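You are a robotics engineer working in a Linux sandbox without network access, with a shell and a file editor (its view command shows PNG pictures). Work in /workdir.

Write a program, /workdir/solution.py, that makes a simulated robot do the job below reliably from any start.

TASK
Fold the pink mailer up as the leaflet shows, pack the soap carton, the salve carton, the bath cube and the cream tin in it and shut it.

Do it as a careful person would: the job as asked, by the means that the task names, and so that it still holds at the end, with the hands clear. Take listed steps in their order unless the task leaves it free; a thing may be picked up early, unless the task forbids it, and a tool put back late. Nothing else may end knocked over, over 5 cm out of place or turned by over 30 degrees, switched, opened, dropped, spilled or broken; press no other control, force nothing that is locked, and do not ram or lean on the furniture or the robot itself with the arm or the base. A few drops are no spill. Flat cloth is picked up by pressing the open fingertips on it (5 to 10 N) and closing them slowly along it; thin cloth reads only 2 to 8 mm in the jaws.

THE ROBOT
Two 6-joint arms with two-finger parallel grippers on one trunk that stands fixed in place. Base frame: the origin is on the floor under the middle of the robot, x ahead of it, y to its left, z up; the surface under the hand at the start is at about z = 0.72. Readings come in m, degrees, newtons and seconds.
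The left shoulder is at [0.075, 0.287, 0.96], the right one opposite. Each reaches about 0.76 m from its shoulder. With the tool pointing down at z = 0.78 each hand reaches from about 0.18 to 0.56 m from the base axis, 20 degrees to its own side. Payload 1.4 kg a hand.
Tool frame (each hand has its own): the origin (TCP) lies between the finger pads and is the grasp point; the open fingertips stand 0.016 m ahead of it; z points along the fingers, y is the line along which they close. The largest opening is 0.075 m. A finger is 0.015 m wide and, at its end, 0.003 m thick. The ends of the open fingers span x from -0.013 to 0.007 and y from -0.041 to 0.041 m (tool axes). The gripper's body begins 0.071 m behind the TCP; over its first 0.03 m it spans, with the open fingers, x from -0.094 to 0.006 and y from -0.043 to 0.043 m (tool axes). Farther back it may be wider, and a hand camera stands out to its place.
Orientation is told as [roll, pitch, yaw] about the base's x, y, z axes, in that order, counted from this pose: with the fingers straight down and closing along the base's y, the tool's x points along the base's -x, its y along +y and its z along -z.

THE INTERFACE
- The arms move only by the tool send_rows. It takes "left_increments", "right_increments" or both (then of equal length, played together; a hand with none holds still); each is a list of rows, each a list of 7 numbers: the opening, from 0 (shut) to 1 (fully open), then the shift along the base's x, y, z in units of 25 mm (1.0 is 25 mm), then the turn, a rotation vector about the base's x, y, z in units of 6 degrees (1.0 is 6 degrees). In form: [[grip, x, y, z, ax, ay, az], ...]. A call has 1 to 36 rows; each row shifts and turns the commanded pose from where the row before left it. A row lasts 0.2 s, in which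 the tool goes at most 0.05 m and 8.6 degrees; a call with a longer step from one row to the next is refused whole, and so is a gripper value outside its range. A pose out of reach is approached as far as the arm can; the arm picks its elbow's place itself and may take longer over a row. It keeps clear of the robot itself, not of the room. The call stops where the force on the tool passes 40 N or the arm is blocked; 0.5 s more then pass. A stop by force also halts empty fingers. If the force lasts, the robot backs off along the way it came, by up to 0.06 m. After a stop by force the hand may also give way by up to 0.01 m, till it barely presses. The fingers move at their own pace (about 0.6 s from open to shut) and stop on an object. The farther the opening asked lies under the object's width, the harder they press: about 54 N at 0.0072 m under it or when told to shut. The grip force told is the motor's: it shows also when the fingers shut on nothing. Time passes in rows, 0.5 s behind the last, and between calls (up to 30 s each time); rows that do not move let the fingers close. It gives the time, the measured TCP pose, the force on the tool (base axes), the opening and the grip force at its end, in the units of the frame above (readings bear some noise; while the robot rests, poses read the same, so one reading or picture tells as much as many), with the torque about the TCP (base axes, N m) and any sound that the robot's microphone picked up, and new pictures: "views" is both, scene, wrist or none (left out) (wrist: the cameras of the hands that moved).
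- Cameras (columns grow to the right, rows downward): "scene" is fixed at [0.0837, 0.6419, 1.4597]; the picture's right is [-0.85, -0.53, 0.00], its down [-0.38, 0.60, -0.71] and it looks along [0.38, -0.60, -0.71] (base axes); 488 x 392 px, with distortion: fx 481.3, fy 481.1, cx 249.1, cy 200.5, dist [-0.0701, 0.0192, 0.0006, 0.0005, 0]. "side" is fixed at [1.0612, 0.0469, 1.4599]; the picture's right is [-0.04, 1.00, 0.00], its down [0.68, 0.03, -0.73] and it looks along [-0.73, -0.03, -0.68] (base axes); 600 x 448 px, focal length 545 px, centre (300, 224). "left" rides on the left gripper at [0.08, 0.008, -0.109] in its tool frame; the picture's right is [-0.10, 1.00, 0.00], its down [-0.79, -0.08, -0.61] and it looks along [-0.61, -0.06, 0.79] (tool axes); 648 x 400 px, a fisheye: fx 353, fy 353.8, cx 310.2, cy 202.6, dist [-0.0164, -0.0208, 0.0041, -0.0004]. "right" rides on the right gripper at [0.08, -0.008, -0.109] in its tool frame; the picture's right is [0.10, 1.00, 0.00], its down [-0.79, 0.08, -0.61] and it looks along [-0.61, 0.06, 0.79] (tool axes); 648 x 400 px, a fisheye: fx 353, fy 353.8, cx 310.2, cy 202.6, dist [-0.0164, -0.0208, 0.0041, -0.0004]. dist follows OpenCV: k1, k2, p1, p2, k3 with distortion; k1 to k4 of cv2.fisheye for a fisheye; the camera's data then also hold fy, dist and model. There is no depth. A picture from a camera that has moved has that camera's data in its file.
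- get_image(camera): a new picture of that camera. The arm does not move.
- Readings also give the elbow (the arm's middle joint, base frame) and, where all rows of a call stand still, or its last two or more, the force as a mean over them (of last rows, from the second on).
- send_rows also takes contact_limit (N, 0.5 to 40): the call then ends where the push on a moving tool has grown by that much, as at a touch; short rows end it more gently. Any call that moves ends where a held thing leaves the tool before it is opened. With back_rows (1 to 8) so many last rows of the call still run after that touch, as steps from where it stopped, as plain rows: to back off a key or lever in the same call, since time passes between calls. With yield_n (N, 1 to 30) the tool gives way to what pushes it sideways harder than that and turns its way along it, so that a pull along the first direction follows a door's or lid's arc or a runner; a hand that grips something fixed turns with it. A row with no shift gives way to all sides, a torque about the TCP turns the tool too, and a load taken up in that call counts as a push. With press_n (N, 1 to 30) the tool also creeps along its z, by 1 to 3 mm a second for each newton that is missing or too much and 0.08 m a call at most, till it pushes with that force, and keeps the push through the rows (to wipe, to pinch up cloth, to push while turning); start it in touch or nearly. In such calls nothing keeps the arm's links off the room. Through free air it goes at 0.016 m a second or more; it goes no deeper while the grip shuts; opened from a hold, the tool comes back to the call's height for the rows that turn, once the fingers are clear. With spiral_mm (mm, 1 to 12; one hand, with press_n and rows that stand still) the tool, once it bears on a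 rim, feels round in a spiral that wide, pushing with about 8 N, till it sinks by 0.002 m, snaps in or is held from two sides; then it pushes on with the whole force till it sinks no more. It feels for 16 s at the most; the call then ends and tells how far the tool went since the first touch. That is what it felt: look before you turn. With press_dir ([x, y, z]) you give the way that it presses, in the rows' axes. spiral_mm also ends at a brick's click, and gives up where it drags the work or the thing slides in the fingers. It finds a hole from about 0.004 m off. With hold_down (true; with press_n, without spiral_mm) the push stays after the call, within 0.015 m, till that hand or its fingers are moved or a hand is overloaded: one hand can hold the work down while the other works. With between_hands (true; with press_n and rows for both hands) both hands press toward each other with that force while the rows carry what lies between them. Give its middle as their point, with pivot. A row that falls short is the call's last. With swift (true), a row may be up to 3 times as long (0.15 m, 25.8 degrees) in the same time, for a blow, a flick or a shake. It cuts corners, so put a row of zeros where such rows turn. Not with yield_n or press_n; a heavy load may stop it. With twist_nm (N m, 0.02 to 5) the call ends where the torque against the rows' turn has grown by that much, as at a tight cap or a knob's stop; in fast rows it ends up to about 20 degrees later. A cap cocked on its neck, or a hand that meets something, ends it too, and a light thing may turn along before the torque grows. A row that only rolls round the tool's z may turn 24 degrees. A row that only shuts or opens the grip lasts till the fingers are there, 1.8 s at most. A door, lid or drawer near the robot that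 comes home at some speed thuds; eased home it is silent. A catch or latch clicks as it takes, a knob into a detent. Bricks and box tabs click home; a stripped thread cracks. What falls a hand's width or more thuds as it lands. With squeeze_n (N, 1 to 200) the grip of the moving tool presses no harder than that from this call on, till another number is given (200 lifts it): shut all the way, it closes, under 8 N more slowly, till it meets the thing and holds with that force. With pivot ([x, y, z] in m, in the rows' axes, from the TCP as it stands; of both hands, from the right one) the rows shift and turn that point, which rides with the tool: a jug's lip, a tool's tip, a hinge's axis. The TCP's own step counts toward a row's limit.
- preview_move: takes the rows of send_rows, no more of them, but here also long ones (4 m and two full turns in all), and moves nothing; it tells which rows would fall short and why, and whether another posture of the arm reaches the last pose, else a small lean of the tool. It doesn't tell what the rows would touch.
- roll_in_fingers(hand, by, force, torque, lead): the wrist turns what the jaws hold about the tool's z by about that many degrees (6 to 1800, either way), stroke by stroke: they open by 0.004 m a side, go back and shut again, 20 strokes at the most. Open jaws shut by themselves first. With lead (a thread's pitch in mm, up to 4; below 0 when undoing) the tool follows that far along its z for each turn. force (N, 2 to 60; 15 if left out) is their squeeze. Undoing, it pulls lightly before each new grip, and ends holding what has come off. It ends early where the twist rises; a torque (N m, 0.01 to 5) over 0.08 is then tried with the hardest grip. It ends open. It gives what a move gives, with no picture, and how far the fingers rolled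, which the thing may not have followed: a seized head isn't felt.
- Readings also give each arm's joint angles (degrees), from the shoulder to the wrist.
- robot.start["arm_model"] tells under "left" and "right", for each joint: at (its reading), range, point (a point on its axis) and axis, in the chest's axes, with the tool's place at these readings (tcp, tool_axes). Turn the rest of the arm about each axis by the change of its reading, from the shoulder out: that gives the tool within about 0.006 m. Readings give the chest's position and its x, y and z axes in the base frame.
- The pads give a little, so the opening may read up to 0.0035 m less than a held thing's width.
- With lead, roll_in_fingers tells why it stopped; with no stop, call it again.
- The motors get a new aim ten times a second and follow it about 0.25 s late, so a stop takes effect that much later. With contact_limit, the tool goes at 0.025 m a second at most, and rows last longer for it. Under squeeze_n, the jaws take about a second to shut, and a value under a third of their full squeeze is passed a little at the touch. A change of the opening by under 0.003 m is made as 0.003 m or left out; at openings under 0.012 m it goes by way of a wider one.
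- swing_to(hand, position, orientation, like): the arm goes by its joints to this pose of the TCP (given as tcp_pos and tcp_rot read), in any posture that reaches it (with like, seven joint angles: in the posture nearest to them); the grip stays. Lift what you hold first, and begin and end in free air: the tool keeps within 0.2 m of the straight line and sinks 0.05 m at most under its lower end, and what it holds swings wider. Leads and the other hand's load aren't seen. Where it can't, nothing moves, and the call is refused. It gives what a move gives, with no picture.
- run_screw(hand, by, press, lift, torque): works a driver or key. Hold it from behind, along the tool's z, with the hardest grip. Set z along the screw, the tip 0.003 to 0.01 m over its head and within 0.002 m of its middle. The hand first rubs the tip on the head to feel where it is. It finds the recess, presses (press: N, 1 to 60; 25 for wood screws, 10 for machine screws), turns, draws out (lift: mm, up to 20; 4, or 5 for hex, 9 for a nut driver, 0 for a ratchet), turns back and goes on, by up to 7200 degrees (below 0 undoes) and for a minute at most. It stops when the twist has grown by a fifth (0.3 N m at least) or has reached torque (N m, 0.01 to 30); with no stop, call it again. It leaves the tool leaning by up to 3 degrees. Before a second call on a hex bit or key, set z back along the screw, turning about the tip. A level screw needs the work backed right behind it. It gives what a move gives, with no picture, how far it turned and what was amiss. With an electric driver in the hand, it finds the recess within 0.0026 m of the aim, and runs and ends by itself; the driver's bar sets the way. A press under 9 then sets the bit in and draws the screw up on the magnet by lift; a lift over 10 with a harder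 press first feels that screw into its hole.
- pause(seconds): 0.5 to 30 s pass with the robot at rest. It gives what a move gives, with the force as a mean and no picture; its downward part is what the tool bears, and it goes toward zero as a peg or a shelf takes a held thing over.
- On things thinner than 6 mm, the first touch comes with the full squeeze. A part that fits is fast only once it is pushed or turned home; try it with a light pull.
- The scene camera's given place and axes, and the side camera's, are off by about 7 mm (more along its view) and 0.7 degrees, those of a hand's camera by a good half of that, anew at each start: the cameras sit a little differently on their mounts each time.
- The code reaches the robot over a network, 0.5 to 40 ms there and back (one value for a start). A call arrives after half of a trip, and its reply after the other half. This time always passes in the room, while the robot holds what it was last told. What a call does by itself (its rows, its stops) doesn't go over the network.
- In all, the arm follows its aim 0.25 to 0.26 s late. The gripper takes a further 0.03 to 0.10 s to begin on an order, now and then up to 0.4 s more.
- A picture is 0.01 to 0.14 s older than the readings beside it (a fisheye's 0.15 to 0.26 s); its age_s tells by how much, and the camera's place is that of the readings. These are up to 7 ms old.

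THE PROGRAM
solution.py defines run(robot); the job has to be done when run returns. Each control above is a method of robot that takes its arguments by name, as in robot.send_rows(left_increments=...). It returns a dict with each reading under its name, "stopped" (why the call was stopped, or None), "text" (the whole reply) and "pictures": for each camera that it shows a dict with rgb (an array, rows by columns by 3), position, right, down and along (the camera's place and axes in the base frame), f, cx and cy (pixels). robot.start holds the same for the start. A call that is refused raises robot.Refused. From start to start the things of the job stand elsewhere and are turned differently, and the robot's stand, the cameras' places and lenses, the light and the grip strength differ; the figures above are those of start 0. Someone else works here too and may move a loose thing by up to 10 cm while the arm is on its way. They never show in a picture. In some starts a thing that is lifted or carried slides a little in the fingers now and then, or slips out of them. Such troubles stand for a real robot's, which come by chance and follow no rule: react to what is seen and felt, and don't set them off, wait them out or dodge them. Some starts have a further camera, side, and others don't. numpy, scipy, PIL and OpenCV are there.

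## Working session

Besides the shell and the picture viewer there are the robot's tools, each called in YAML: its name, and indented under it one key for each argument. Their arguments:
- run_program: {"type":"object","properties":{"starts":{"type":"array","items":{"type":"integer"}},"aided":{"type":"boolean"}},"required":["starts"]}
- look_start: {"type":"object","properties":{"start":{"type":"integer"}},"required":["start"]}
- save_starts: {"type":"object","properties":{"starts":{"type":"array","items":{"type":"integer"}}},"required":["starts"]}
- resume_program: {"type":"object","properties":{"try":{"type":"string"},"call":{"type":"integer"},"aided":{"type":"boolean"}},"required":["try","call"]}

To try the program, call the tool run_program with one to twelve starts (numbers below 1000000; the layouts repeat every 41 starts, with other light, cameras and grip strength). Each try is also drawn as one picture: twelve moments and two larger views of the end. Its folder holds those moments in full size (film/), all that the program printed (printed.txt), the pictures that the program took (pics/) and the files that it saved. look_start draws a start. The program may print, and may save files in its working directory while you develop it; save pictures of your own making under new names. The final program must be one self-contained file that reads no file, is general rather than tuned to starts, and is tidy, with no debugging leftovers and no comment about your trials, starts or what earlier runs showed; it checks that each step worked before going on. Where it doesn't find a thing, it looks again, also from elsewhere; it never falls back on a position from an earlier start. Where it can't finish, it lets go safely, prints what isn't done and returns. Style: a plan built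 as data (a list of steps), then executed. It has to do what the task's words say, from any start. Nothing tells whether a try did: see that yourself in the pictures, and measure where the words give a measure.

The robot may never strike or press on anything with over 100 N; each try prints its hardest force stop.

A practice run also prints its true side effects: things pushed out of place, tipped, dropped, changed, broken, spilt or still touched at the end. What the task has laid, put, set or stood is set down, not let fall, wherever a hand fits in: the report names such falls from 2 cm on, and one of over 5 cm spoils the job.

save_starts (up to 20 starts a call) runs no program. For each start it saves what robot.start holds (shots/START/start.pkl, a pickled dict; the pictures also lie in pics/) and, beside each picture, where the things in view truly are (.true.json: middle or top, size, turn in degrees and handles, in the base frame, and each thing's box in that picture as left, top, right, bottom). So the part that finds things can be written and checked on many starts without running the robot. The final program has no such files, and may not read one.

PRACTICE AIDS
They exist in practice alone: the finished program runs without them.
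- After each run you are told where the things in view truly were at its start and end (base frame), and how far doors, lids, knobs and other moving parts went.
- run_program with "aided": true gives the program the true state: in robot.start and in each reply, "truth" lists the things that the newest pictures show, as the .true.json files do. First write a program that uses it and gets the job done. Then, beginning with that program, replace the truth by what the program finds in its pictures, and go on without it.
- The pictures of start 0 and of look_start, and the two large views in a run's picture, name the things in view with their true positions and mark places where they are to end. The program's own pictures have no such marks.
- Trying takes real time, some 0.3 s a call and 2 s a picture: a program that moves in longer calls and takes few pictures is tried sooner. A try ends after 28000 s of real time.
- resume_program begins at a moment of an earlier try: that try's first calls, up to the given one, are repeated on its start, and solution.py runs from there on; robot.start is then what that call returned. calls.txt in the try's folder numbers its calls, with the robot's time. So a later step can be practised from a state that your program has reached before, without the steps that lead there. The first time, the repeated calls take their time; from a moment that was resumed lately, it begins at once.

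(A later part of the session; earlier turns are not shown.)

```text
truly, at the end (base frame, m): pink mailer middle [0.423, 0.103, 0.721], turned -123.0 degrees; soap carton middle [0.449, 0.136, 0.733], turned 148.0 degrees; pink mailer inside top [0.426, 0.101, 0.723], turned -123.0 degrees; salve carton middle [0.429, 0.099, 0.733], turned 148.0 degrees; bath cube middle [0.43, 0.05, 0.734], turned -123.0 degrees; cream tin middle [0.563, -0.172, 0.729], turned -106.0 degrees; pink mailer right lid wing middle [0.41, -0.018, 0.833], turned to 1.3 degrees (shut 90.0, open 0.0); pink mailer right wall top middle [0.371, 0.023, 0.779], turned to 93.3 degrees (shut 90.0, open 0.0); pink mailer right outer wall middle [0.369, 0.02, 0.751], turned to 89.5 degrees (shut 90.0, open 0.0); pink mailer right inner wall middle [0.373, 0.026, 0.751], turned to 86.0 degrees (shut 90.0, open 0.0); pink mailer tuck flap middle [0.471, 0.071, 0.91], turned to -0.2 degrees (shut 90.0, open 0.0); pink mailer lid middle [0.469, 0.072, 0.832], turned to -1.0 degrees (shut 90.0, open 0.0); pink mailer left wall top middle [0.475, 0.182, 0.779], turned to 94.6 degrees (shut 90.0, open 0.0); pink mailer left outer wall middle [0.477, 0.185, 0.751], turned to 89.5 degrees (shut 90.0, open 0.0); pink mailer left lid wing middle [0.529, 0.163, 0.833], turned to 0.0 degrees (shut 90.0, open 0.0); pink mailer left inner wall middle [0.473, 0.179, 0.75], turned to 84.7 degrees (shut 90.0, open 0.0)
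truly, parts that move: pink mailer front wall turns from 90 (shut) to 0 (open) degrees: 0 at the start, -0.1 to 140.2 on the way, 89.5 at the end; pink mailer right front ear turns from 90 (shut) to 0 (open) degrees: -0 at the start, -1.2 to 160.5 on the way, 89.5 at the end; pink mailer left front ear turns from 90 (shut) to 0 (open) degrees: -0 at the start, -35.3 to 158.5 on the way, 89.5 at the end; pink mailer left outer wall turns from 90 (shut) to 0 (open) degrees: -0 at the start, -0 to 90.4 on the way, 89.5 at the end; pink mailer left wall top turns from 90 (shut) to 0 (open) degrees: 0 at the start, -0.4 to 99.1 on the way, 94.6 at the end; pink mailer left inner wall turns from 90 (shut) to 0 (open) degrees: 0 at the start, 0 to 109.6 on the way, 84.7 at the end; pink mailer right outer wall turns from 90 (shut) to 0 (open) degrees: -0 at the start, -0.1 to 90.2 on the way, 89.5 at the end; pink mailer right wall top turns from 90 (shut) to 0 (open) degrees: 0 at the start, -0.1 to 104.7 on the way, 93.3 at the end
pack the cream tin: a move was stopped: stopped in row 23 (right hand): the arm was blocked; the commanded pose is now the measured one
pack the cream tin: the right hand cannot reach [427. -35.  54.]
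STOPPED could not pack the cream tin
end [11] call 585 t 1132 real 2072 cpu 90 pics 253

start 24: the program ran to its end; ended at 786 s after 413 calls; force stops 0; side effects: none; picture: runs/122_start24/film.png
truly, at the start (base frame, m): pink mailer middle [0.267, 0.03, 0.721], turned -66.0 degrees; soap carton middle [0.255, 0.352, 0.73], turned -65.0 degrees; pink mailer inside top [0.27, 0.032, 0.723], turned -66.0 degrees; salve carton middle [0.257, -0.205, 0.73], turned -112.0 degrees; bath cube middle [0.343, 0.391, 0.731], turned -112.0 degrees; cream tin middle [0.37, -0.261, 0.729], turned -101.0 degrees; pink mailer left lid wing middle [0.372, 0.196, 0.721], turned to 0.0 degrees (shut 90.0, open 0.0); pink mailer left back ear middle [0.292, 0.172, 0.721], turned to 0.0 degrees (shut 90.0, open 0.0); pink mailer lid middle [0.416, 0.098, 0.721], turned to -0.0 degrees (shut 90.0, open 0.0); pink mailer left outer wall middle [0.214, 0.146, 0.721], turned to -0.0 degrees (shut 90.0, open 0.0); pink mailer back wall middle [0.342, 0.064, 0.721], turned to -0.0 degrees (shut 90.0, open 0.0); pink mailer left wall top middle [0.201, 0.176, 0.721], turned to 0.0 degrees (shut 90.0, open 0.0); pink mailer left inner wall middle [0.188, 0.204, 0.721], turned to 0.0 degrees (shut 90.0, open 0.0); pink mailer right front ear middle [0.241, -0.112, 0.721], turned to -0.0 degrees (shut 90.0, open 0.0); pink mailer right outer wall middle [0.319, -0.086, 0.721], turned to -0.0 degrees (shut 90.0, open 0.0); pink mailer tuck flap middle [0.487, 0.13, 0.721], turned to -0.0 degrees (shut 90.0, open 0.0)
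truly, at the end (base frame, m): pink mailer middle [0.4, -0.053, 0.721], turned -99.0 degrees; soap carton middle [0.255, 0.352, 0.73], turned -65.0 degrees; pink mailer inside top [0.404, -0.054, 0.723], turned -99.0 degrees; salve carton middle [0.258, -0.338, 0.73], turned -110.0 degrees; bath cube middle [0.343, 0.391, 0.731], turned -112.0 degrees; cream tin middle [0.329, -0.279, 0.729], turned -102.0 degrees; pink mailer right lid wing middle [0.452, -0.171, 0.831], turned to 0.0 degrees (shut 90.0, open 0.0); pink mailer right wall top middle [0.385, -0.147, 0.781], turned to 69.5 degrees (shut 90.0, open 0.0); pink mailer right back ear middle [0.419, -0.152, 0.752], turned to 89.5 degrees (shut 90.0, open 0.0); pink mailer left lid wing middle [0.486, 0.043, 0.831], turned to 0.1 degrees (shut 90.0, open 0.0); pink mailer right outer wall middle [0.385, -0.15, 0.751], turned to 89.8 degrees (shut 90.0, open 0.0); pink mailer right inner wall middle [0.386, -0.143, 0.753], turned to 108.9 degrees (shut 90.0, open 0.0); pink mailer tuck flap middle [0.48, -0.066, 0.908], turned to 0.0 degrees (shut 90.0, open 0.0); pink mailer left inner wall middle [0.431, 0.135, 0.728], turned to 13.5 degrees (shut 90.0, open 0.0); pink mailer lid middle [0.469, -0.064, 0.831], turned to -0.4 degrees (shut 90.0, open 0.0); pink mailer left wall top middle [0.426, 0.105, 0.722], turned to -0.4 degrees (shut 90.0, open 0.0)
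truly, parts that move: pink mailer left lid wing turns from 90 (shut) to 0 (open) degrees: 0 at the start, 0 to 0.1 on the way, 0.1 at the end; pink mailer left back ear turns from 90 (shut) to 0 (open) degrees: 0 at the start, -29.2 to 154.7 on the way, 61.6 at the end; pink mailer lid turns from 90 (shut) to 0 (open) degrees: -0 at the start, -0.4 to 0.1 on the way, -0.4 at the end; pink mailer left outer wall turns from 90 (shut) to 0 (open) degrees: -0 at the start, -0 to 0.7 on the way, 0.1 at the end; pink mailer back wall turns from 90 (shut) to 0 (open) degrees: -0 at the start, -0 to 138 on the way, 82.1 at the end; pink mailer left wall top turns from 90 (shut) to 0 (open) degrees: 0 at the start, -0.5 to 0.3 on the way, -0.4 at the end; pink mailer left inner wall turns from 90 (shut) to 0 (open) degrees: 0 at the start, 0 to 37.3 on the way, 13.5 at the end; pink mailer right front ear turns from 90 (shut) to 0 (open) degrees: -0 at the start, -34.5 to 160.2 on the way, 89.5 at the end
fold the right side wall: the tabs do not click
fold the right side wall: the tabs do not click
STOPPED could not fold the right side wall
end [6] call 413 t 786 real 1533 cpu 66 pics 181

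start 30: the program ran to its end; ended at 852 s after 394 calls; force stops 0; side effects: none; picture: runs/122_start30/film.png
truly, at the start (base frame, m): pink mailer middle [0.328, -0.077, 0.721], turned -56.0 degrees; soap carton middle [0.317, 0.258, 0.73], turned -96.0 degrees; pink mailer inside top [0.331, -0.075, 0.723], turned -56.0 degrees; salve carton middle [0.295, -0.348, 0.73], turned -77.0 degrees; bath cube middle [0.414, 0.289, 0.731], turned -82.0 degrees; cream tin middle [0.402, -0.334, 0.729], turned -90.0 degrees; pink mailer right front ear middle [0.327, -0.221, 0.721], turned to -0.0 degrees (shut 90.0, open 0.0); pink mailer right outer wall middle [0.399, -0.183, 0.721], turned to -0.0 degrees (shut 90.0, open 0.0); pink mailer right wall top middle [0.417, -0.21, 0.721], turned to 0.0 degrees (shut 90.0, open 0.0); pink mailer right inner wall middle [0.435, -0.236, 0.721], turned to 0.0 degrees (shut 90.0, open 0.0); pink mailer front wall middle [0.259, -0.124, 0.721], turned to 0.0 degrees (shut 90.0, open 0.0); pink mailer left back ear middle [0.329, 0.067, 0.721], turned to 0.0 degrees (shut 90.0, open 0.0); pink mailer right back ear middle [0.462, -0.13, 0.721], turned to 0.0 degrees (shut 90.0, open 0.0); pink mailer left lid wing middle [0.403, 0.105, 0.721], turned to 0.0 degrees (shut 90.0, open 0.0); pink mailer left wall top middle [0.238, 0.055, 0.721], turned to -0.0 degrees (shut 90.0, open 0.0); pink mailer left inner wall middle [0.22, 0.081, 0.721], turned to 0.0 degrees (shut 90.0, open 0.0)
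truly, at the end (base frame, m): pink mailer middle [0.436, -0.04, 0.721], turned -96.0 degrees; soap carton middle [0.317, 0.346, 0.73], turned -66.0 degrees; pink mailer inside top [0.44, -0.041, 0.723], turned -96.0 degrees; salve carton middle [0.295, -0.348, 0.73], turned -77.0 degrees; bath cube middle [0.419, 0.403, 0.731], turned -81.0 degrees; cream tin middle [0.393, -0.376, 0.729], turned -90.0 degrees; pink mailer right lid wing middle [0.481, -0.153, 0.833], turned to -1.0 degrees (shut 90.0, open 0.0); pink mailer left lid wing middle [0.502, 0.062, 0.833], turned to 0.0 degrees (shut 90.0, open 0.0); pink mailer left inner wall middle [0.454, 0.143, 0.759], turned to -2.7 degrees (shut 90.0, open 0.0); pink mailer left wall top middle [0.451, 0.113, 0.748], turned to -1.5 degrees (shut 90.0, open 0.0); pink mailer right wall top middle [0.427, -0.135, 0.779], turned to 91.9 degrees (shut 90.0, open 0.0); pink mailer left back ear middle [0.476, 0.055, 0.749], turned to 81.0 degrees (shut 90.0, open 0.0); pink mailer left outer wall middle [0.448, 0.084, 0.734], turned to 25.2 degrees (shut 90.0, open 0.0); pink mailer right back ear middle [0.457, -0.138, 0.749], turned to 89.5 degrees (shut 90.0, open 0.0); pink mailer left front ear middle [0.415, 0.061, 0.749], turned to 81.5 degrees (shut 90.0, open 0.0); pink mailer right outer wall middle [0.427, -0.138, 0.751], turned to 89.5 degrees (shut 90.0, open 0.0)
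truly, parts that move: pink mailer right front ear turns from 90 (shut) to 0 (open) degrees: -0 at the start, -1.2 to 160.5 on the way, 89.5 at the end; pink mailer right outer wall turns from 90 (shut) to 0 (open) degrees: -0 at the start, -0.1 to 90.4 on the way, 89.5 at the end; pink mailer right wall top turns from 90 (shut) to 0 (open) degrees: 0 at the start, -0.5 to 99 on the way, 91.9 at the end; pink mailer right inner wall turns from 90 (shut) to 0 (open) degrees: 0 at the start, 0 to 109.9 on the way, 87.4 at the end; pink mailer front wall turns from 90 (shut) to 0 (open) degrees: 0 at the start, 0 to 140 on the way, 89.5 at the end; pink mailer left back ear turns from 90 (shut) to 0 (open) degrees: 0 at the start, -28.5 to 158.4 on the way, 81 at the end; pink mailer right back ear turns from 90 (shut) to 0 (open) degrees: 0 at the start, -1.2 to 155.9 on the way, 89.5 at the end; pink mailer left lid wing turns from 90 (shut) to 0 (open) degrees: 0 at the start, 0 to 0 on the way, 0 at the end
fold the left side wall: the side is not in the fingers
fold the left side wall: the mailer has moved
STOPPED could not fold the left side wall
end [7] call 394 t 852 real 1609 cpu 75 pics 145

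start 37: the program ran to its end; ended at 1128 s after 638 calls; force stops 0; side effects: none; picture: runs/122_start37/film.png
truly, at the start (base frame, m): pink mailer middle [0.366, -0.018, 0.721], turned -85.0 degrees; soap carton middle [0.311, 0.261, 0.73], turned -88.0 degrees; pink mailer inside top [0.37, -0.017, 0.723], turned -85.0 degrees; salve carton middle [0.319, -0.34, 0.73], turned -75.0 degrees; bath cube middle [0.396, 0.298, 0.731], turned -88.0 degrees; cream tin middle [0.391, -0.326, 0.729], turned -92.0 degrees; pink mailer left outer wall middle [0.354, 0.109, 0.721], turned to -0.0 degrees (shut 90.0, open 0.0); pink mailer left wall top middle [0.351, 0.141, 0.721], turned to 0.0 degrees (shut 90.0, open 0.0); pink mailer left front ear middle [0.274, 0.092, 0.721], turned to -0.0 degrees (shut 90.0, open 0.0); pink mailer right inner wall middle [0.384, -0.209, 0.721], turned to 0.0 degrees (shut 90.0, open 0.0); pink mailer right wall top middle [0.381, -0.177, 0.721], turned to 0.0 degrees (shut 90.0, open 0.0); pink mailer left inner wall middle [0.348, 0.173, 0.721], turned to 0.0 degrees (shut 90.0, open 0.0); pink mailer right front ear middle [0.296, -0.144, 0.721], turned to -0.0 degrees (shut 90.0, open 0.0); pink mailer right outer wall middle [0.378, -0.145, 0.721], turned to -0.0 degrees (shut 90.0, open 0.0); pink mailer left back ear middle [0.436, 0.108, 0.721], turned to 0.0 degrees (shut 90.0, open 0.0); pink mailer front wall middle [0.284, -0.026, 0.721], turned to 0.0 degrees (shut 90.0, open 0.0)
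truly, at the end (base frame, m): pink mailer middle [0.409, -0.025, 0.721], turned -93.0 degrees; pink mailer left wall top middle [0.414, 0.071, 0.779], turned to 93.8 degrees (shut 90.0, open 0.0); pink mailer right wall top middle [0.404, -0.12, 0.779], turned to 93.0 degrees (shut 90.0, open 0.0); pink mailer left outer wall middle [0.414, 0.074, 0.751], turned to 89.5 degrees (shut 90.0, open 0.0); pink mailer right outer wall middle [0.404, -0.123, 0.751], turned to 89.5 degrees (shut 90.0, open 0.0); pink mailer left inner wall middle [0.414, 0.067, 0.751], turned to 85.5 degrees (shut 90.0, open 0.0); pink mailer left lid wing middle [0.414, 0.057, 0.757], turned to 103.3 degrees (shut 90.0, open 0.0); pink mailer right inner wall middle [0.404, -0.116, 0.751], turned to 86.3 degrees (shut 90.0, open 0.0); pink mailer right lid wing middle [0.406, -0.107, 0.757], turned to 103.3 degrees (shut 90.0, open 0.0); pink mailer lid middle [0.41, -0.025, 0.777], turned to 91.3 degrees (shut 90.0, open 0.0); pink mailer front wall middle [0.355, -0.022, 0.75], turned to 89.2 degrees (shut 90.0, open 0.0); pink mailer back wall middle [0.462, -0.027, 0.751], turned to 91.2 degrees (shut 90.0, open 0.0); mailer leaflet middle [0.77, -0.03, 0.853], turned -90.0 degrees
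truly, parts that move: pink mailer left outer wall turns from 90 (shut) to 0 (open) degrees: -0 at the start, -0.1 to 90.4 on the way, 89.5 at the end; pink mailer left wall top turns from 90 (shut) to 0 (open) degrees: 0 at the start, -0.3 to 104 on the way, 93.8 at the end; pink mailer left front ear turns from 90 (shut) to 0 (open) degrees: -0 at the start, -35.6 to 157.3 on the way, 89.5 at the end; pink mailer right inner wall turns from 90 (shut) to 0 (open) degrees: 0 at the start, 0 to 111.3 on the way, 86.3 at the end; pink mailer right wall top turns from 90 (shut) to 0 (open) degrees: 0 at the start, -0.5 to 95 on the way, 93 at the end; pink mailer left inner wall turns from 90 (shut) to 0 (open) degrees: 0 at the start, 0 to 114.2 on the way, 85.5 at the end; pink mailer right front ear turns from 90 (shut) to 0 (open) degrees: -0 at the start, -1.2 to 163.7 on the way, 89.5 at the end; pink mailer right outer wall turns from 90 (shut) to 0 (open) degrees: -0 at the start, -0.2 to 90.5 on the way, 89.5 at the end
end [13] call 638 t 1127 real 2240 cpu 89 pics 275
```

```bash
cd /workdir/runs; for s in 1 4 6 8; do echo "== $s"; sed -n '/^\[12\]/,$p' 122_start$s/out.txt | cut -c1-175 | grep -v ' find ' | head -42; done
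```

```text
== 1
[12] call 466 t 998 real 1899: shut the lid (right)
  469 look l at [423. -22. -92.] moved [ 1.7  2.1 -0.2] ERR [ 3.4  0.7 -0. ]
  485 look l at [422. -24. -93.] moved [ 0.1 -0.8 -1.4] ERR [2.7 0.8 0.7] | Rwing 172~172
  503 look r at [425. -29. -90.] moved [ 3.1 -4.2  3. ] ERR [0.8 0.5 0.8] lid 14(14) | Rwing 103~100 Lwing 172~172
    505 fold_tuck:410 5/5 r [ 25.6  37.9 204.3] w 43.7 Rtop 94 back 91 lid 14 Rwing 103 Lwing 172 tuck 3
    507 fold_tuck:411 1/1 l [ 71.4  40.8 106.7] w 4.5 N 34
    509 fold_tuck:413 3/3 r [ 25.5  26.2 199. ] w 43.5 lid 17 tuck 9
    511 fold_tuck:413 2/2 r [ 25.4  24.3 198. ] w 43.5 tuck 11
    513 fold_tuck:413 1/1 r [ 25.2  21.4 196.2] w 43.5 tuck 14
    515 fold_tuck:413 1/1 r [ 25.1  14.1 189.6] w 43.5 tuck 27
    517 fold_tuck:413 2/2 r [ 25.1   5.  169.7] w 43.5 tuck 61
    519 fold_tuck:413 3/3 r [ 27.3   9.5 149.2] w 43.7 tuck 94
    521 fold_tuck:413 2/2 r [ 28.4  22.4 139.4] w 44.0 BOX [ 1.  4. -1.] tuck 114
    523 fold_tuck:418 1/1 l [ 69.3  42.5 106.4] w 4.5 N 34
    525 fold_tuck:420 3/3 r [ 28.4  19.1 137.2] w 31.5 N 18 BOX [1. 6. 0.]
    527 lead_tuck_in:453 1/1 r [ 28.4  19.2 137.6] w 31.5 N 18
    529 release_wing:380 12/15 l [117.6  32.1 103. ] w 35.7 Lwing 110
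    531 release_wing:380 15/15 l [132.5  31.8 102.6] w 35.7
    533 lead_tuck_in:455 2/2 l [182.3  30.5 120.6] w 35.7
    536 lead_tuck_in:457 11/11 l [-0.7 70.2 40.1] w 0.0 N 45
    538 lead_tuck_in:462 5/5 r [ 27.3   5.7 129.8] w 30.2 N 16 lid 28
    540 lead_tuck_in:460 1/1 l [-1. 69. 41.] w 0.0 N 46
    542 lead_tuck_in:462 6/6 r [ 29.6 -12.9 110.6] w 29.5 lid 47 Lwing 103 tuck 111
    544 lead_tuck_in:462 4/4 r [ 29.3 -16.4  97.1] w 30.7 N 6 lid 54 tuck 116
    546 lead_tuck_in:462 2/2 r [ 29.6 -18.8  91.1] w 30.7 N 5 lid 59
    548 lead_tuck_in:462 2/2 r [ 29.3 -19.7  80.6] w 34.0 N 9 lid 65
   !! 550 shut_lid:475/lead_tuck_in:463 stopped: stopped in row 1 (right hand): the held thing left the tool; the commanded pose is now the
    550 lead_tuck_in:463 1/1 l [-0.8 77.8 40.1] w 0.0 N 46 BOX [-1. 12.  0.] lid 69 tuck 104
shut the lid: a move was stopped: stopped in row 1 (right hand): the held thing left the tool; the commanded pose is now the measured one
  566 look lr at [436. -28. -90.] moved [11.   0.7  0.8] ERR [1.8 0.3 0.5] lid 37(37) | Lwing 103~100 tuck 69~116
shut the lid: the lid is too far down for the tuck to be folded
  569 look lr at [436. -28. -90.] moved [ 0.   0.3 -0. ] ERR [1.8 0.5 0.5] lid 37(37)
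STOPPED could not shut the lid
end [12] call 569 t 1114 real 2221 cpu 90 pics 204
== 4
[12] call 514 t 1006 real 1945: shut the lid (right)
  518 look l at [428.  -0. -90.] moved [-0.7  1.9 -0.1] ERR [1.2 1.5 0.1]
  538 look l at [426.  -1. -91.] moved [-1.7  0.4 -1.6] ERR [0.9 0.9 0.6] | Rwing 172~172
  555 look r at [428.  -1. -89.] moved [ 1.3 -0.4  2.1] ERR [-0.8 -0.5 -0.2] lid 19(14) | Rwing 103~100 Lwing 172~172
    557 fold_tuck:410 5/5 r [ 20.1  28.  217.1] w 43.9 Rwing 103 back 91 lid 14 Lwing 172 tuck 6
    559 fold_tuck:411 1/1 l [ 66.2  39.2 107.9] w 5.0 N 34
    561 fold_tuck:413 3/3 r [ 22.5  -3.1 189.1] w 43.9 BOX [-0.  2.  0.] tuck 1
    563 fold_tuck:413 4/4 r [ 20.    1.  169.8] w 43.9
    565 fold_tuck:413 3/3 r [ 22.6   7.8 153.7] w 43.9
    567 fold_tuck:413 3/3 r [ 23.3  17.7 136.9] w 43.9
    569 fold_tuck:418 1/1 l [ 64.9  38.3 109.6] w 5.0 N 35
    571 fold_tuck:420 4/4 r [ 23.   21.3 129.5] w 28.7
    573 lead_tuck_in:453 1/1 r [ 22.8  20.9 129.8] w 28.7
    575 release_wing:380 12/16 l [113.8  27.5 101. ] w 35.6 BOX [-0. -1.  0.] Lwing 103
    577 release_wing:380 16/16 l [133.3  27.4  99.4] w 35.6
    579 lead_tuck_in:455 2/2 l [183.1  25.3 121.2] w 35.6
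    582 lead_tuck_in:457 11/11 l [-1.7 60.4 37.8] w 0.0 N 45 lid 12
    584 lead_tuck_in:462 4/4 r [ 22.   15.3 130. ] w 28.7 BOX [ 0. -5. -1.] lid 14
    586 lead_tuck_in:460 1/1 l [-2.2 53.9 35.9] w 0.0 N 44 BOX [ 0. -8.  0.]
    588 lead_tuck_in:462 6/6 r [ 21.8   4.5 124.7] w 28.7 lid 22
    590 lead_tuck_in:462 4/4 r [ 20.4   2.8 121.3] w 32.0 lid 25 tuck 8
    592 lead_tuck_in:462 2/2 r [ 19.9   2.3 118.8] w 32.0 BOX [-3. -7. -1.] lid 28
    594 lead_tuck_in:462 2/2 r [ 18.6  -0.1 115.6] w 32.0 lid 32
    596 lead_tuck_in:463 1/1 l [-2.7 60.9 37.1] w 0.0 N 44 BOX [-4. -2. -1.] lid 35
    598 lead_tuck_in:464 10/10 r [ 15.2 -34.8  91.4] w 71.9 lid 48 tuck 0
    600 shut_lid:477 4/4 r [ 16.4 -51.   68.1] w 72.3 N 3 lid 74 tuck -8
    602 shut_lid:477 4/4 r [ 16.3 -55.6  50.7] w 72.3 N 4 lid 88 tuck -29
    605 shut_lid:479 12/14 r [ 22.  -50.7  87.7] w 71.9 lid 63 tuck -14
    607 shut_lid:479 14/14 r [ 22.9 -49.7  93.3] w 71.9 lid 60
    609 shut_lid:480 4/4 r [ 23.2 -50.7 139.5] w 71.6 lid 54
    611 shut_lid:482 8/8 l [48.7 79.2 48. ] w 0.0 N 44
  615 look r at [425.   3. -90.] moved [-3.   4.5 -0.9] ERR [-0.8 -0.  -0.2] lid 56(54) | Lwing 103~100 tuck -14~88
  621 look lr at [455. -76. -86.] moved [ 30.2 -79.3   4.3] ERR [10.4 -5.3 -7.8] tilt 32 lid 16(33) | tuck -31~88
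shut the lid: the mailer is not seen well
  627 look lr at [ 445. -169.  -87.] moved [-10.  -93.1  -1.5] ERR [ -8.6 -28.4   5.7] tilt 35 lid 3(34)
  627 set_aside salve carton
  635 tray
  672 tray
shut the lid: the salve carton cannot be found
  693 look lr at [ 432. -199.  -98.] moved [-12.3 -29.7 -10.2] ERR [ 0.  -1.1 -0.5] lid 42(43) | tuck -24~88
STOPPED could not shut the lid
end [12] call 693 t 1256 real 2482 cpu 115 pics 301
== 6
[12] call 430 t 920 real 1754: shut the lid (right)
  433 look l at [415. -39. -92.] moved [-0.9  2.5  0. ] ERR [-0.3  1.   0.4]
  452 look l at [412. -41. -94.] moved [-3.4 -0.3 -1.9] ERR [-0.2  2.4  0.5] | Rwing 172~172
  471 look r at [411. -46. -92.] moved [-0.3 -5.8  2.5] ERR [ 0.4 -1.4  0. ] lid 17(14) | Rwing 103~100 Lwing 172~172
    474 fold_tuck:410 5/5 r [ 23.9  32.4 217.1] w 44.3 BOX [-1.  1. -0.] Rwing 103 back 91 lid 14 Lwing 172 tuck 7
    476 fold_tuck:411 1/1 l [ 73.1  40.5 103.9] w 4.7 N 33
    478 fold_tuck:413 3/3 r [ 22.6  16.2 208.8] w 44.0 BOX [-1.  3. -1.] lid 17 tuck 16
    480 fold_tuck:413 2/2 r [ 23.1   4.1 196.8] w 44.0 tuck 34
    482 fold_tuck:413 2/2 r [ 23.5  -6.  169.5] w 44.3 tuck 66
    484 fold_tuck:413 4/4 r [ 25.9  -3.  152.8] w 44.3 tuck 84
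    486 fold_tuck:413 2/2 r [ 25.2   9.7 152.3] w 44.3 BOX [-2. 13.  2.]
    488 fold_tuck:413 1/1 r [ 25.1  14.1 151.7] w 44.3 BOX [-2. 17.  3.]
    490 fold_tuck:413 1/1 r [ 25.2  14.4 151.6] w 44.3
    492 fold_tuck:413 1/1 r [ 24.4  18.7 151.5] w 44.3 BOX [-2. 21.  4.] back 90
    494 fold_tuck:418 1/1 l [ 74.2  51.6 104.3] w 4.7 N 33
    496 fold_tuck:420 4/4 r [ 23.1  22.9 151.3] w 28.2 tuck 86
    498 fold_tuck:420 3/3 r [ 23.2  22.9 151. ] w 28.2
    500 fold_tuck:420 3/3 r [ 23.2  23.2 150.6] w 28.2
    502 lead_tuck_in:453 2/2 r [ 23.4  23.  151.7] w 28.2
    504 release_wing:380 12/15 l [117.2  30.8 101.7] w 35.7 BOX [-2. 23.  5.] lid 20 Lwing 103
    506 release_wing:380 15/15 l [130.7  28.9 100.9] w 35.7
    508 lead_tuck_in:455 2/2 l [181.2  28.2 121. ] w 35.7
    511 lead_tuck_in:457 11/11 l [ 1.2 82.6 39.2] w 0.0 N 44 back 91 tuck 84
    513 lead_tuck_in:462 4/4 r [ 25.2   2.6 140.9] w 28.2 lid 32 tuck 76
    515 lead_tuck_in:460 1/1 l [ 0.9 81.1 39.6] w 0.0 N 43
    517 lead_tuck_in:462 6/6 r [ 29.2 -25.6 111.2] w 30.7 lid 54 tuck 61
    519 lead_tuck_in:462 4/4 r [ 34.  -35.1  86. ] w 30.4 BOX [ 0. 24.  7.] lid 70 tuck 56
    521 lead_tuck_in:462 2/2 r [ 35.3 -37.5  76.5] w 33.2 lid 74
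    523 lead_tuck_in:462 2/2 r [ 36.9 -37.7  66.9] w 33.2 BOX [ 1. 25.  9.] lid 80
    525 lead_tuck_in:463 1/1 l [ 1.8 86.  39.3] w 0.0 N 43 tuck 54
    527 lead_tuck_in:464 10/10 r [ 34.2 -71.1  58.7] w 71.6 BOX [-2. 17. 10.] lid 84 tuck 51
    529 shut_lid:477 4/4 r [ 33.9 -72.2  56.2] w 71.6 front 90
    531 shut_lid:477 4/4 r [ 33.2 -74.8  52. ] w 71.3 front 91 lid 86 tuck 49
    534 shut_lid:479 12/14 r [ 33.9 -69.1  81.4] w 71.3 lid 73 tuck 47
    536 shut_lid:479 14/14 r [ 33.4 -65.8  90.5] w 71.3 lid 69
    538 shut_lid:480 4/4 r [ 25.6 -54.6 135.2] w 71.6 BOX [-2. 10.  9.] lid 53
    540 shut_lid:482 8/8 l [45.  79.  46.3] w 0.0 N 43 BOX [-0.  7.  8.]
  543 look r at [419. -44. -83.] moved [7.3 2.1 8.5] ERR [0.8 1.9 0.5] lid 55(53) | Lwing 103~100 tuck 47~88
  548 look lr at [418. -46. -83.] moved [-0.9 -2.  -0.2] ERR [-0.2 -0.2  0.3] lid 53(53)
shut the lid: the lid is at 53 degrees
  551 look lr at [418. -46. -83.] moved [-0.1  0.1  0. ] ERR [-0.2 -0.1  0.3] lid 52(53)
  551 drag [416. -32. -94.]
== 8
[12] call 451 t 989 real 1795: shut the lid (right)
  454 look l at [423. -22. -90.] moved [0.9 1.3 0.5] ERR [0.4 0.7 0.5]
  471 look l at [420. -23. -92.] moved [-2.8 -0.6 -1.8] ERR [1.2 0.4 0.4] | Rwing 172~172
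  491 look r at [422. -26. -88.] moved [ 1.7 -2.7  3.3] ERR [ 0.9 -0.3  0.7] lid 14(13) | Lwing 172~172 Rwing 103~100
    493 fold_tuck:410 5/5 r [ 29.2  36.5 206. ] w 43.5 BOX [ 1. -2. -2.] back 91 Lwing 172 Rtop 93 lid 14 Rwing 103 tuck 4
    495 fold_tuck:411 1/1 l [ 68.4  38.7 107.4] w 4.7 N 35
    497 fold_tuck:413 3/3 r [ 28.   25.1 200.8] w 43.1 lid 16 tuck 11
    499 fold_tuck:413 2/2 r [ 27.6  23.2 199.8] w 43.1
    501 fold_tuck:413 1/1 r [ 27.8  20.7 196.9] w 43.1 tuck 15
    503 fold_tuck:413 1/1 r [ 27.4  13.  188.2] w 43.1 tuck 32
    505 fold_tuck:413 2/2 r [ 27.    6.4 172.2] w 43.3 tuck 59
    507 fold_tuck:413 3/3 r [ 28.4   9.7 151.6] w 43.5 tuck 94
    509 fold_tuck:413 3/3 r [ 29.   22.1 141.2] w 43.5 BOX [-0.  4. -1.] tuck 114
    511 fold_tuck:418 1/1 l [ 67.5  40.4 107.2] w 4.7 N 35
    513 fold_tuck:420 3/3 r [ 28.9  20.5 140.1] w 30.2 N 10 BOX [-0.  6.  0.] tuck 116
    515 lead_tuck_in:453 1/1 r [ 28.9  20.7 140.5] w 30.2 N 9
    517 release_wing:380 12/15 l [116.6  31.  107.1] w 37.0 Lwing 109
    519 release_wing:380 15/15 l [131.3  31.  107.7] w 37.0
    521 lead_tuck_in:455 2/2 l [182.4  30.9 126.5] w 37.0
    524 lead_tuck_in:457 11/11 l [-2.1 67.2 43.2] w 0.0 N 44
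    526 lead_tuck_in:462 5/5 r [ 27.4   7.8 133.5] w 29.8 N 7 lid 25
    528 lead_tuck_in:460 1/1 l [-2.4 66.1 43.8] w 0.0 N 45
    530 lead_tuck_in:462 6/6 r [ 28.7  -4.5 122.5] w 29.6 N 6 lid 36
    532 lead_tuck_in:462 4/4 r [ 27.8 -16.3 100.5] w 30.2 N 2 lid 52
    534 lead_tuck_in:462 2/2 r [ 27.8 -19.2  92.2] w 30.8 N 6 lid 58
    536 lead_tuck_in:462 2/2 r [ 27.7 -21.8  80.8] w 32.1 N 4 Lwing 106 lid 66
    538 lead_tuck_in:463 1/1 l [-2.7 69.6 44.4] w 0.0 N 44 BOX [-1.  9.  0.]
    540 lead_tuck_in:464 10/10 r [ 24.8 -54.2  66.1] w 71.6 BOX [ 1. -3. -2.] Lwing 103 lid 76 tuck 101
    542 shut_lid:477 4/4 r [ 25.1 -57.3  56. ] w 71.6 lid 86 tuck 93
    544 shut_lid:477 4/4 r [ 24.4 -59.4  48.5] w 71.6 lid 91 tuck 88
    547 shut_lid:479 12/14 r [ 27.7 -54.5  84.4] w 71.4
    549 shut_lid:479 14/14 r [ 26.8 -51.8  91.3] w 71.4
    551 shut_lid:480 4/4 r [ 26.8 -50.4 135.7] w 71.4
    553 shut_lid:482 8/8 l [45.2 77.2 48.2] w 0.0 N 44
  556 look r at [423. -23. -90.] moved [ 0.9  2.8 -1.7] ERR [3.9 3.6 0. ] lid 87(91) | Lwing 103~100 tuck 88~88
  561 look lr at [419. -27. -90.] moved [-3.7 -3.5  0. ] ERR [0.1 0.  0. ] lid 88(91)
end [13] call 561 t 1114 real 2145 cpu 80 pics 211
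```

```bash
cd /workdir/runs; echo == 7; sed -n '/^\[11\]/,$p' 122_start7/out.txt | cut -c1-175 | head -24; echo == 24;  sed -n '/^\[6\]/,$p' 122_start24/out.txt | cut -c1-175 | head -50; echo == 30;  sed -n '/^\[7\]/,$p' 122_start30/out.txt | cut -c1-175 | head -20; grep -B3 -A3 'out of reach' 122_start10/out.txt | cut -c1-200
```

```text
== 7
[11] call 485 t 943 real 1802: pack the cream tin (right)
  489 find crea 1v [127. 150.  94.]f0 ERR[ 1.7  1.2 14.5] z9
  497 look r at [ 375.  -29. -121.] moved [-45.1   8.6 -27.1] ERR [ 0.2 -1.3 -0.3]
   !! 498 carry_out:352/pack:188 stopped: stopped in row 23 (right hand): the arm was blocked; the commanded pose is now the measure
  513 tray
  516 tray
  524 find crea 6v [ 32. 234. 121.]f0 ERR[ 0.2 -1.7 16.5] z9
pack the cream tin: a move was stopped: stopped in row 23 (right hand): the arm was blocked; the commanded pose is now the measured one
  538 look lr at [ 420.  101. -123.] moved [ 45.1 130.1  -2.4] ERR [-1.7 -0.8  0.3]
  538 set_aside salve carton
  542 tray
  545 tray
  553 find crea 6v NONE
  559 find crea 8v NONE
  565 find crea 10v NONE
  571 find crea 12v [154. 270. 123.]f0 ERR[ 2.  -0.8 16.5] z9
pack the cream tin: the right hand cannot reach [427. -35.  54.]
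  585 look lr at [ 421.   99. -123.] moved [ 1.1 -1.9  0.3] ERR [-0.6 -2.7  0.6]
STOPPED could not pack the cream tin
end [11] call 585 t 1132 real 2072 cpu 90 pics 253
== 24
[6] call 284 t 567 real 1092: fold the right side wall (right)
  288 look r at [414. -29. -92.] moved [ 0.   0.1 -0. ] ERR [-0.3 -0.9 -0.7]
  296 look r at [415. -31. -92.] moved [ 1.3 -1.5  0.2] ERR [ 1.1 -2.4 -0.4] Router 41(41) | RFear 88~76
  312 look l at [416. -29. -91.] moved [0.8 1.6 0.2] ERR [ 0.9 -0.8 -0.2] | RFear 82~76 Rtop 56~55
    316 gather:200 11/11 l [74.1 -0.5 47.2] w 25.9 BOX [-2. -1.  0.] LBear 77 back 89 Linner 14 RFear 89 Router 82 Rinner 14 Rtop 66 LFear 82 front 89 RBear 89
    318 gather:200 4/4 l [73.1 -0.6 50.3] w 33.6 back 84 front 85
    322 gather:200 4/4 l [73.6 -0.6 45.9] w 21.4 LBear 79 back 89 Router 90 Rinner 35 Rtop 99 LFear 85 front 89
    326 press_tabs:290 6/6 r [100.7  27.6  18.5] w 13.0 back 90 Rinner 110 Rtop 69 front 91
    328 press_tabs:291 9/9 r [101.5  20.    8.1] w 13.0 N 2
    330 gather:200 4/4 l [71.1 -0.8 44.3] w 15.6 back 91 LFear 87
    332 press_tabs:288 10/10 r [98.7 27.  18.6] w 8.4 N 54 Rinner 112 Rtop 68 front 92
    334 press_tabs:290 5/5 r [105.6  22.3  15.1] w 13.0 N 2 BOX [ 4. -3. -2.] LBear 76 back 89 Rinner 108 Rtop 70 LFear 81
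    336 press_tabs:291 9/9 r [108.7  13.1   3.4] w 13.9 N 7
    338 gather:200 3/3 l [70.8 -1.2 43.4] w 12.2 back 88
    340 press_tabs:288 10/10 r [102.9  25.4  16.3] w 8.4 N 54
    342 press_tabs:290 5/5 r [109.6  23.3  14.7] w 13.0 BOX [ 8. -3. -2.] LFear 77
    344 press_tabs:291 9/9 r [111.9  14.8   5.4] w 13.7 N 5
    346 gather:200 3/3 l [70.5 -1.2 43.3] w 12.2
fold the right side wall: the tabs do not click
  361 look lr at [399. -56. -98.] moved [-16.8 -26.6  -6.8] ERR [-0.3 -3.2 -0.1] Router 89(90) | LBear 61~88 back 82~82 RFear 90~76 Rinner 108~35 Rtop 70~60 LFear 64~90 front 
  367 look lr at [399. -55. -98.] moved [-0.2  1.3  0.2] ERR [-0.5 -1.9  0.1] Router 89(90) Rinner 40(108)
  371 look l at [398. -55. -98.] moved [-0.5  0.5 -0.1] ERR [-1.  -1.4  0. ]
    374 gather:200 12/12 l [ 70.6 -12.8  53.5] w 22.8 BOX [ 0.  8. -0.] LBear 62 back 82 LFear 65
    378 press_tabs:290 6/6 r [103.   21.9  14.2] w 13.4 N 3 Rinner 111
    380 press_tabs:291 9/9 r [106.5  13.8   4.7] w 13.9 N 6 Rtop 71 LFear 67
    382 gather:200 4/4 l [ 69.2 -13.5  53.8] w 16.3 BOX [ 1. 10.  1.]
    384 press_tabs:288 10/10 r [99.9 25.6 16.3] w 8.4 N 54 Rtop 68
    386 press_tabs:290 5/5 r [105.6  23.3  14.5] w 13.2 BOX [ 3. 10. -0.] Rtop 70
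    388 press_tabs:291 9/9 r [108.8  15.2   5.5] w 13.4 N 4 Rtop 71
    390 gather:200 3/3 l [ 67.1 -13.1  54.3] w 12.5
    392 press_tabs:288 10/10 r [102.3  25.6  16.5] w 8.4 N 51 Rtop 68
    394 press_tabs:290 5/5 r [108.2  23.1  15. ] w 13.2 N 2 BOX [ 6. 12. -0.] Rtop 69
    396 press_tabs:291 9/9 r [112.8  14.9   4.9] w 13.7 N 5 Rtop 71
    398 gather:200 3/3 l [ 66.5 -12.2  54.5] w 12.5
fold the right side wall: the tabs do not click
  413 look lr at [ 400.  -64. -100.] moved [ 1.3 -9.1 -1.5] ERR [ 0.6 -1.8 -0.4] Router 88(90) | front 91~93
STOPPED could not fold the right side wall
end [6] call 413 t 786 real 1533 cpu 66 pics 181
== 30
[7] call 338 t 731 real 1353: fold the left side wall (left)
  341 look r at [422.  -8. -92.] moved [-2.   2.  -0.1] ERR [0.3 0.4 0.2]
  349 look l at [421. -12. -92.] moved [-2.3 -3.2  0.2] ERR [-1.  -1.8 -0.5] | LBear 81~88
  354 look l at [420. -10. -91.] moved [-1.7  0.3  0.8] ERR [-1.5  0.   0.2] Louter 91(88)
fold the left side wall: the side is not in the fingers
  370 look lr at [423. -13. -91.] moved [ 3.1 -3.1 -0. ] ERR [ 0.5 -2.1  0.1] Louter 97(41)
  373 look r at [422. -11. -91.] moved [-1.5  2.7 -0.2] ERR [-1.   0.6 -0.1]
  381 look l at [434. -32. -94.] moved [ 11.5 -19.9  -3.1] ERR [-1.  -2.8 -0.1] | Linner -3~16 Louter 25~97
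fold the left side wall: the mailer has moved
  394 look lr at [436. -30. -95.] moved [ 2.6  1.5 -0.7] ERR [ 0.6 -1.3  0.2] Louter 23(25)
STOPPED could not fold the left side wall
end [7] call 394 t 852 real 1609 cpu 75 pics 145
  68 look r at [ 373.   41. -101.] moved [-0.5 -1.1  0.2] ERR [-0.5 -1.1  0.2]
  73 look lr at [354.  20. -83.] moved [ 3.6  1.  -2.1] ERR [-0.5 -0.5 -0.8]
  77 look lr at [350.  17. -80.] moved [ 1.8  0.2 -0.5] ERR [-0.3 -0.5 -0.3]
raise the back wall: a move was stopped: out of reach
  97 look lr at [351.  17. -80.] moved [ 0.4  0.7 -0.2] ERR [ 0.2  0.2 -0.5] back -0(-0) LBear 0(0) Lwing 1(0)
  100 look l at [349.  17. -80.] moved [-1.5 -0.6 -0. ] ERR [-1.3 -0.4 -0.5]
  109 look l at [349.  17. -80.] moved [-0.9 -0.2  0.2] ERR [-1.5 -1.3 -0.4] | LBear 15~15
```

```bash
cd /workdir/runs; cat ../dev/mont.py; ls 122_start30/pics | tail -30 | tr '\n' ' '; ls 122_start24/pics | sed -n '100,140p' | grep png | tr '\n' ' '; for s in 8 10 11 15 37 1; do echo == $s; sed -n '/^\[6\]/,/^\[8\]/p' 122_start$s/out.txt | grep 'press_tabs' | cut -c1-150; done
```

```text
import sys,cv2,numpy as np
def mont(files,out,cols,scale=1.0,labels=None):
    ims=[]
    for i,f in enumerate(files):
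        im=cv2.imread(f) if isinstance(f,str) else f
        im=cv2.resize(im,None,fx=scale,fy=scale,interpolation=cv2.INTER_AREA if scale<1 else cv2.INTER_CUBIC)
        l=labels[i] if labels else (f.replace('/pics','')[-28:] if isinstance(f,str) else '')
        cv2.putText(im,l,(3,12),0,0.4,(0,255,255),1)
        ims.append(im)
    h=max(i.shape[0] for i in ims);w=max(i.shape[1] for i in ims)
    R=(len(ims)+cols-1)//cols
    M=np.zeros((R*h,cols*w,3),np.uint8)
    for k,i in enumerate(ims): M[k//cols*h:k//cols*h+i.shape[0],k%cols*w:k%cols*w+i.shape[1]]=i
    cv2.imwrite(out,M)
if __name__=='__main__':
    mont(sys.argv[4:],sys.argv[1],int(sys.argv[2]),float(sys.argv[3]))
376_scene.json 376_scene.png 383_left.json 383_left.png 384_scene.json 384_scene.png 388_left.json 388_left.png 389_scene.json 389_scene.png 403_left.json 403_left.png 404_right.json 404_right.png 405_scene.json 405_scene.png 407_right.json 407_right.png 408_scene.json 408_scene.png 415_left.json 415_left.png 416_scene.json 416_scene.png 427_left.json 427_left.png 428_right.json 428_right.png 429_scene.json 429_scene.png 096_side.png 106_left.png 107_scene.png 108_side.png 125_left.png 126_right.png 127_scene.png 128_side.png 130_right.png 131_scene.png 132_side.png 143_right.png 144_scene.png 145_side.png 158_right.png 159_scene.png 160_side.png 163_left.png 164_right.png 165_scene.png 166_side.png == 8
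    294 press_tabs:290 6/6 r [102.8  23.5  12.1] w 12.7 BOX [ 3. -2. -0.] LFear 78 front 84 Router 90 Rtop 75 Rinner 105
   !! 296 fold_side:337/press_tabs:291 heard: click, click
    296 press_tabs:291 9/9 r [108.   18.4   4.6] w 13.1 N 3 front 88 Rtop 95 Rinner 86
    300 press_tabs:298 4/4 r [102.1  19.9   7.2] w 16.1
    302 press_tabs:299 8/8 r [96.2 24.4 13.4] w 25.6
    304 press_tabs:300 7/7 r [95.7  0.4 80.4] w 25.6
   !! 345 fold_side:337/press_tabs:290 heard: click, click
    345 press_tabs:290 6/6 l [100.   27.2  16. ] w 13.1 BOX [-0. -0.  0.] Ltop 80 Louter 90 Linner 100 LFear 90 front 89 LBear 90 back 89
    347 press_tabs:291 9/9 l [103.8  21.3   6.4] w 13.1 Ltop 94 Linner 86
    349 press_tabs:298 4/4 l [97.8 22.7  7.7] w 16.1
    351 press_tabs:299 8/8 l [93.  26.1 17. ] w 25.8
    353 press_tabs:300 7/7 l [90.   1.9 83.3] w 25.8
== 10
    293 press_tabs:290 6/6 r [103.3  26.3  14.1] w 12.9 BOX [ 2. -1.  1.] Rtop 77 Rinner 104 LFear 76 LBear 75
   !! 295 fold_side:337/press_tabs:291 heard: click, click
    295 press_tabs:291 9/9 r [106.5  20.7   4.7] w 12.9 Rtop 95 Rinner 86
    299 press_tabs:298 4/4 r [101.6  20.6   5.4] w 15.6
    301 press_tabs:299 8/8 r [94.4 25.5 14.1] w 25.7 LBear 77
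    303 press_tabs:300 7/7 r [91.5  0.6 80.7] w 25.7
   !! 344 fold_side:337/press_tabs:290 heard: click, click
    344 press_tabs:290 6/6 l [100.5  27.   15.8] w 13.3 BOX [-0. -1. -0.] Linner 99 Ltop 81 Louter 90 LFear 90 LBear 90 back 89
    346 press_tabs:291 9/9 l [102.1  19.1   3.1] w 12.9 Linner 86 Ltop 94
    348 press_tabs:298 4/4 l [97.6 19.7  4.1] w 15.6
    350 press_tabs:299 8/8 l [94.7 27.4 15.5] w 25.7
    352 press_tabs:300 7/7 l [93.4  4.1 80.8] w 25.7 front 89
== 11
   !! 315 fold_side:337/press_tabs:290 heard: click, click
    315 press_tabs:290 6/6 r [105.9  22.1  11.3] w 12.8 BOX [ 7. -0.  0.] LFear 70 LBear 64 front 87 Router 90 Rtop 81 Rinner 99 back 89
    317 press_tabs:291 9/9 r [110.4  16.4   3.5] w 13.1 N 3 Rtop 95 Rinner 86
    321 press_tabs:298 4/4 r [104.5  18.8   6.8] w 16.0
    323 press_tabs:299 8/8 r [95.5 22.5 14.4] w 25.7 Rtop 94
    325 press_tabs:300 7/7 r [92.8 -1.2 79.8] w 25.7 Louter 1
   !! 368 fold_side:337/press_tabs:290 heard: click, click
    368 press_tabs:290 6/6 l [100.9  29.   17.6] w 13.0 BOX [-0.  1.  0.] Ltop 80 Linner 100 Louter 90 LFear 90 LBear 90 front 89 back 89
    370 press_tabs:291 9/9 l [103.2  20.6   3.8] w 12.8 Ltop 95 Linner 86
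    372 press_tabs:298 4/4 l [98.9 21.4  5. ] w 15.7
    374 press_tabs:299 8/8 l [93.4 26.2 16.3] w 25.9
    376 press_tabs:300 7/7 l [91.8  2.  81.7] w 25.9 Ltop 94
== 15
    334 press_tabs:290 6/6 r [102.4  26.9  16. ] w 12.8 BOX [ 2.  1. -1.] Rtop 77 Rinner 103
   !! 336 fold_side:337/press_tabs:291 heard: click, click
    336 press_tabs:291 9/9 r [105.6  21.1   6.9] w 12.8 Rtop 95 Rinner 86
    340 press_tabs:298 4/4 r [101.1  21.7   7.7] w 15.9
    342 press_tabs:299 8/8 r [95.  25.2 15.2] w 25.8
    344 press_tabs:300 7/7 r [93.   1.9 80.6] w 25.8 Rtop 94
   !! 389 fold_side:337/press_tabs:290 heard: click, click
    389 press_tabs:290 6/6 l [100.1  28.1  14.9] w 12.8 BOX [0. 2. 0.] front 89 Linner 100 Ltop 81 LFear 90 Louter 90 LBear 90 back 89
    391 press_tabs:291 9/9 l [102.4  20.9   3.3] w 13.0 Linner 86 Ltop 95
    393 press_tabs:298 4/4 l [98.2 21.6  4.5] w 15.9
    395 press_tabs:299 8/8 l [94.8 26.2 14.2] w 26.1
    397 press_tabs:300 7/7 l [91.9  2.2 80.3] w 26.1
== 37
    336 press_tabs:290 6/6 r [101.3  26.3  14. ] w 12.9 Rinner 106 Rtop 74 Router 90
   !! 338 fold_side:337/press_tabs:291 heard: click, click
    338 press_tabs:291 9/9 r [106.4  21.2   6.1] w 13.0 Rinner 86 Rtop 94 front 88
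    342 press_tabs:298 4/4 r [99.2 24.2  8.7] w 16.1
    344 press_tabs:299 8/8 r [93.9 25.2 14.5] w 25.7
    346 press_tabs:300 7/7 r [92.   1.8 78.4] w 25.7 Rtop 94
    391 press_tabs:290 6/6 l [99.9 27.9 17.8] w 13.0 Louter 90 Ltop 69 LFear 90 Linner 109 LBear 90 back 88
    393 press_tabs:291 9/9 l [104.4  21.    6.3] w 13.0
    395 press_tabs:288 10/10 l [97.1 26.8 15.9] w 8.5 N 51 RFear 90
    397 press_tabs:290 5/5 l [101.   23.9  14.3] w 13.3 N 2 BOX [-3. -1.  2.]
    399 press_tabs:291 9/9 l [105.7  19.1   6.3] w 13.4 N 3
    401 press_tabs:288 10/10 l [99.  25.7 14.8] w 8.6 N 32 Ltop 66 Linner 114
    403 press_tabs:290 5/5 l [104.2  23.9  13.2] w 13.0 N 2 Ltop 71 Linner 109
   !! 405 fold_side:337/press_tabs:291 heard: click, click
    405 press_tabs:291 9/9 l [108.9  18.5   3.5] w 12.7 Ltop 94 Linner 86
    407 press_tabs:298 4/4 l [103.4  19.1   4.6] w 15.6
    409 press_tabs:299 8/8 l [99.  25.3 17.6] w 26.5 front 89 back 89
    411 press_tabs:300 7/7 l [98.4  2.1 82.8] w 26.5
== 1
   !! 306 fold_side:337/press_tabs:290 heard: click, click
    306 press_tabs:290 6/6 r [102.7  24.   12.6] w 13.0 BOX [ 2. -1. -1.] Router 90 Rtop 81 front 86 Rinner 99 LFear 77 LBear 74 back 89
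    308 press_tabs:291 9/9 r [105.6  17.2   2.8] w 12.7 Rtop 95 Rinner 86
    312 press_tabs:298 4/4 r [99.6 19.9  6.2] w 16.0
    314 press_tabs:299 8/8 r [95.7 23.9 13.9] w 25.7
    316 press_tabs:300 7/7 r [93.   0.1 78.3] w 25.7
   !! 360 fold_side:337/press_tabs:290 heard: click, click
    360 press_tabs:290 6/6 l [97.7 25.9 15.4] w 13.0 front 89 LFear 90 Louter 90 Ltop 81 Linner 99 LBear 90 back 89
    362 press_tabs:291 9/9 l [101.5  21.4   7.4] w 12.7 Ltop 95 Linner 86
    364 press_tabs:298 4/4 l [95.7 22.8  8.8] w 15.8
    366 press_tabs:299 8/8 l [94.9 27.3 16. ] w 25.5
    368 press_tabs:300 7/7 l [92.4  2.  82.5] w 25.5
```

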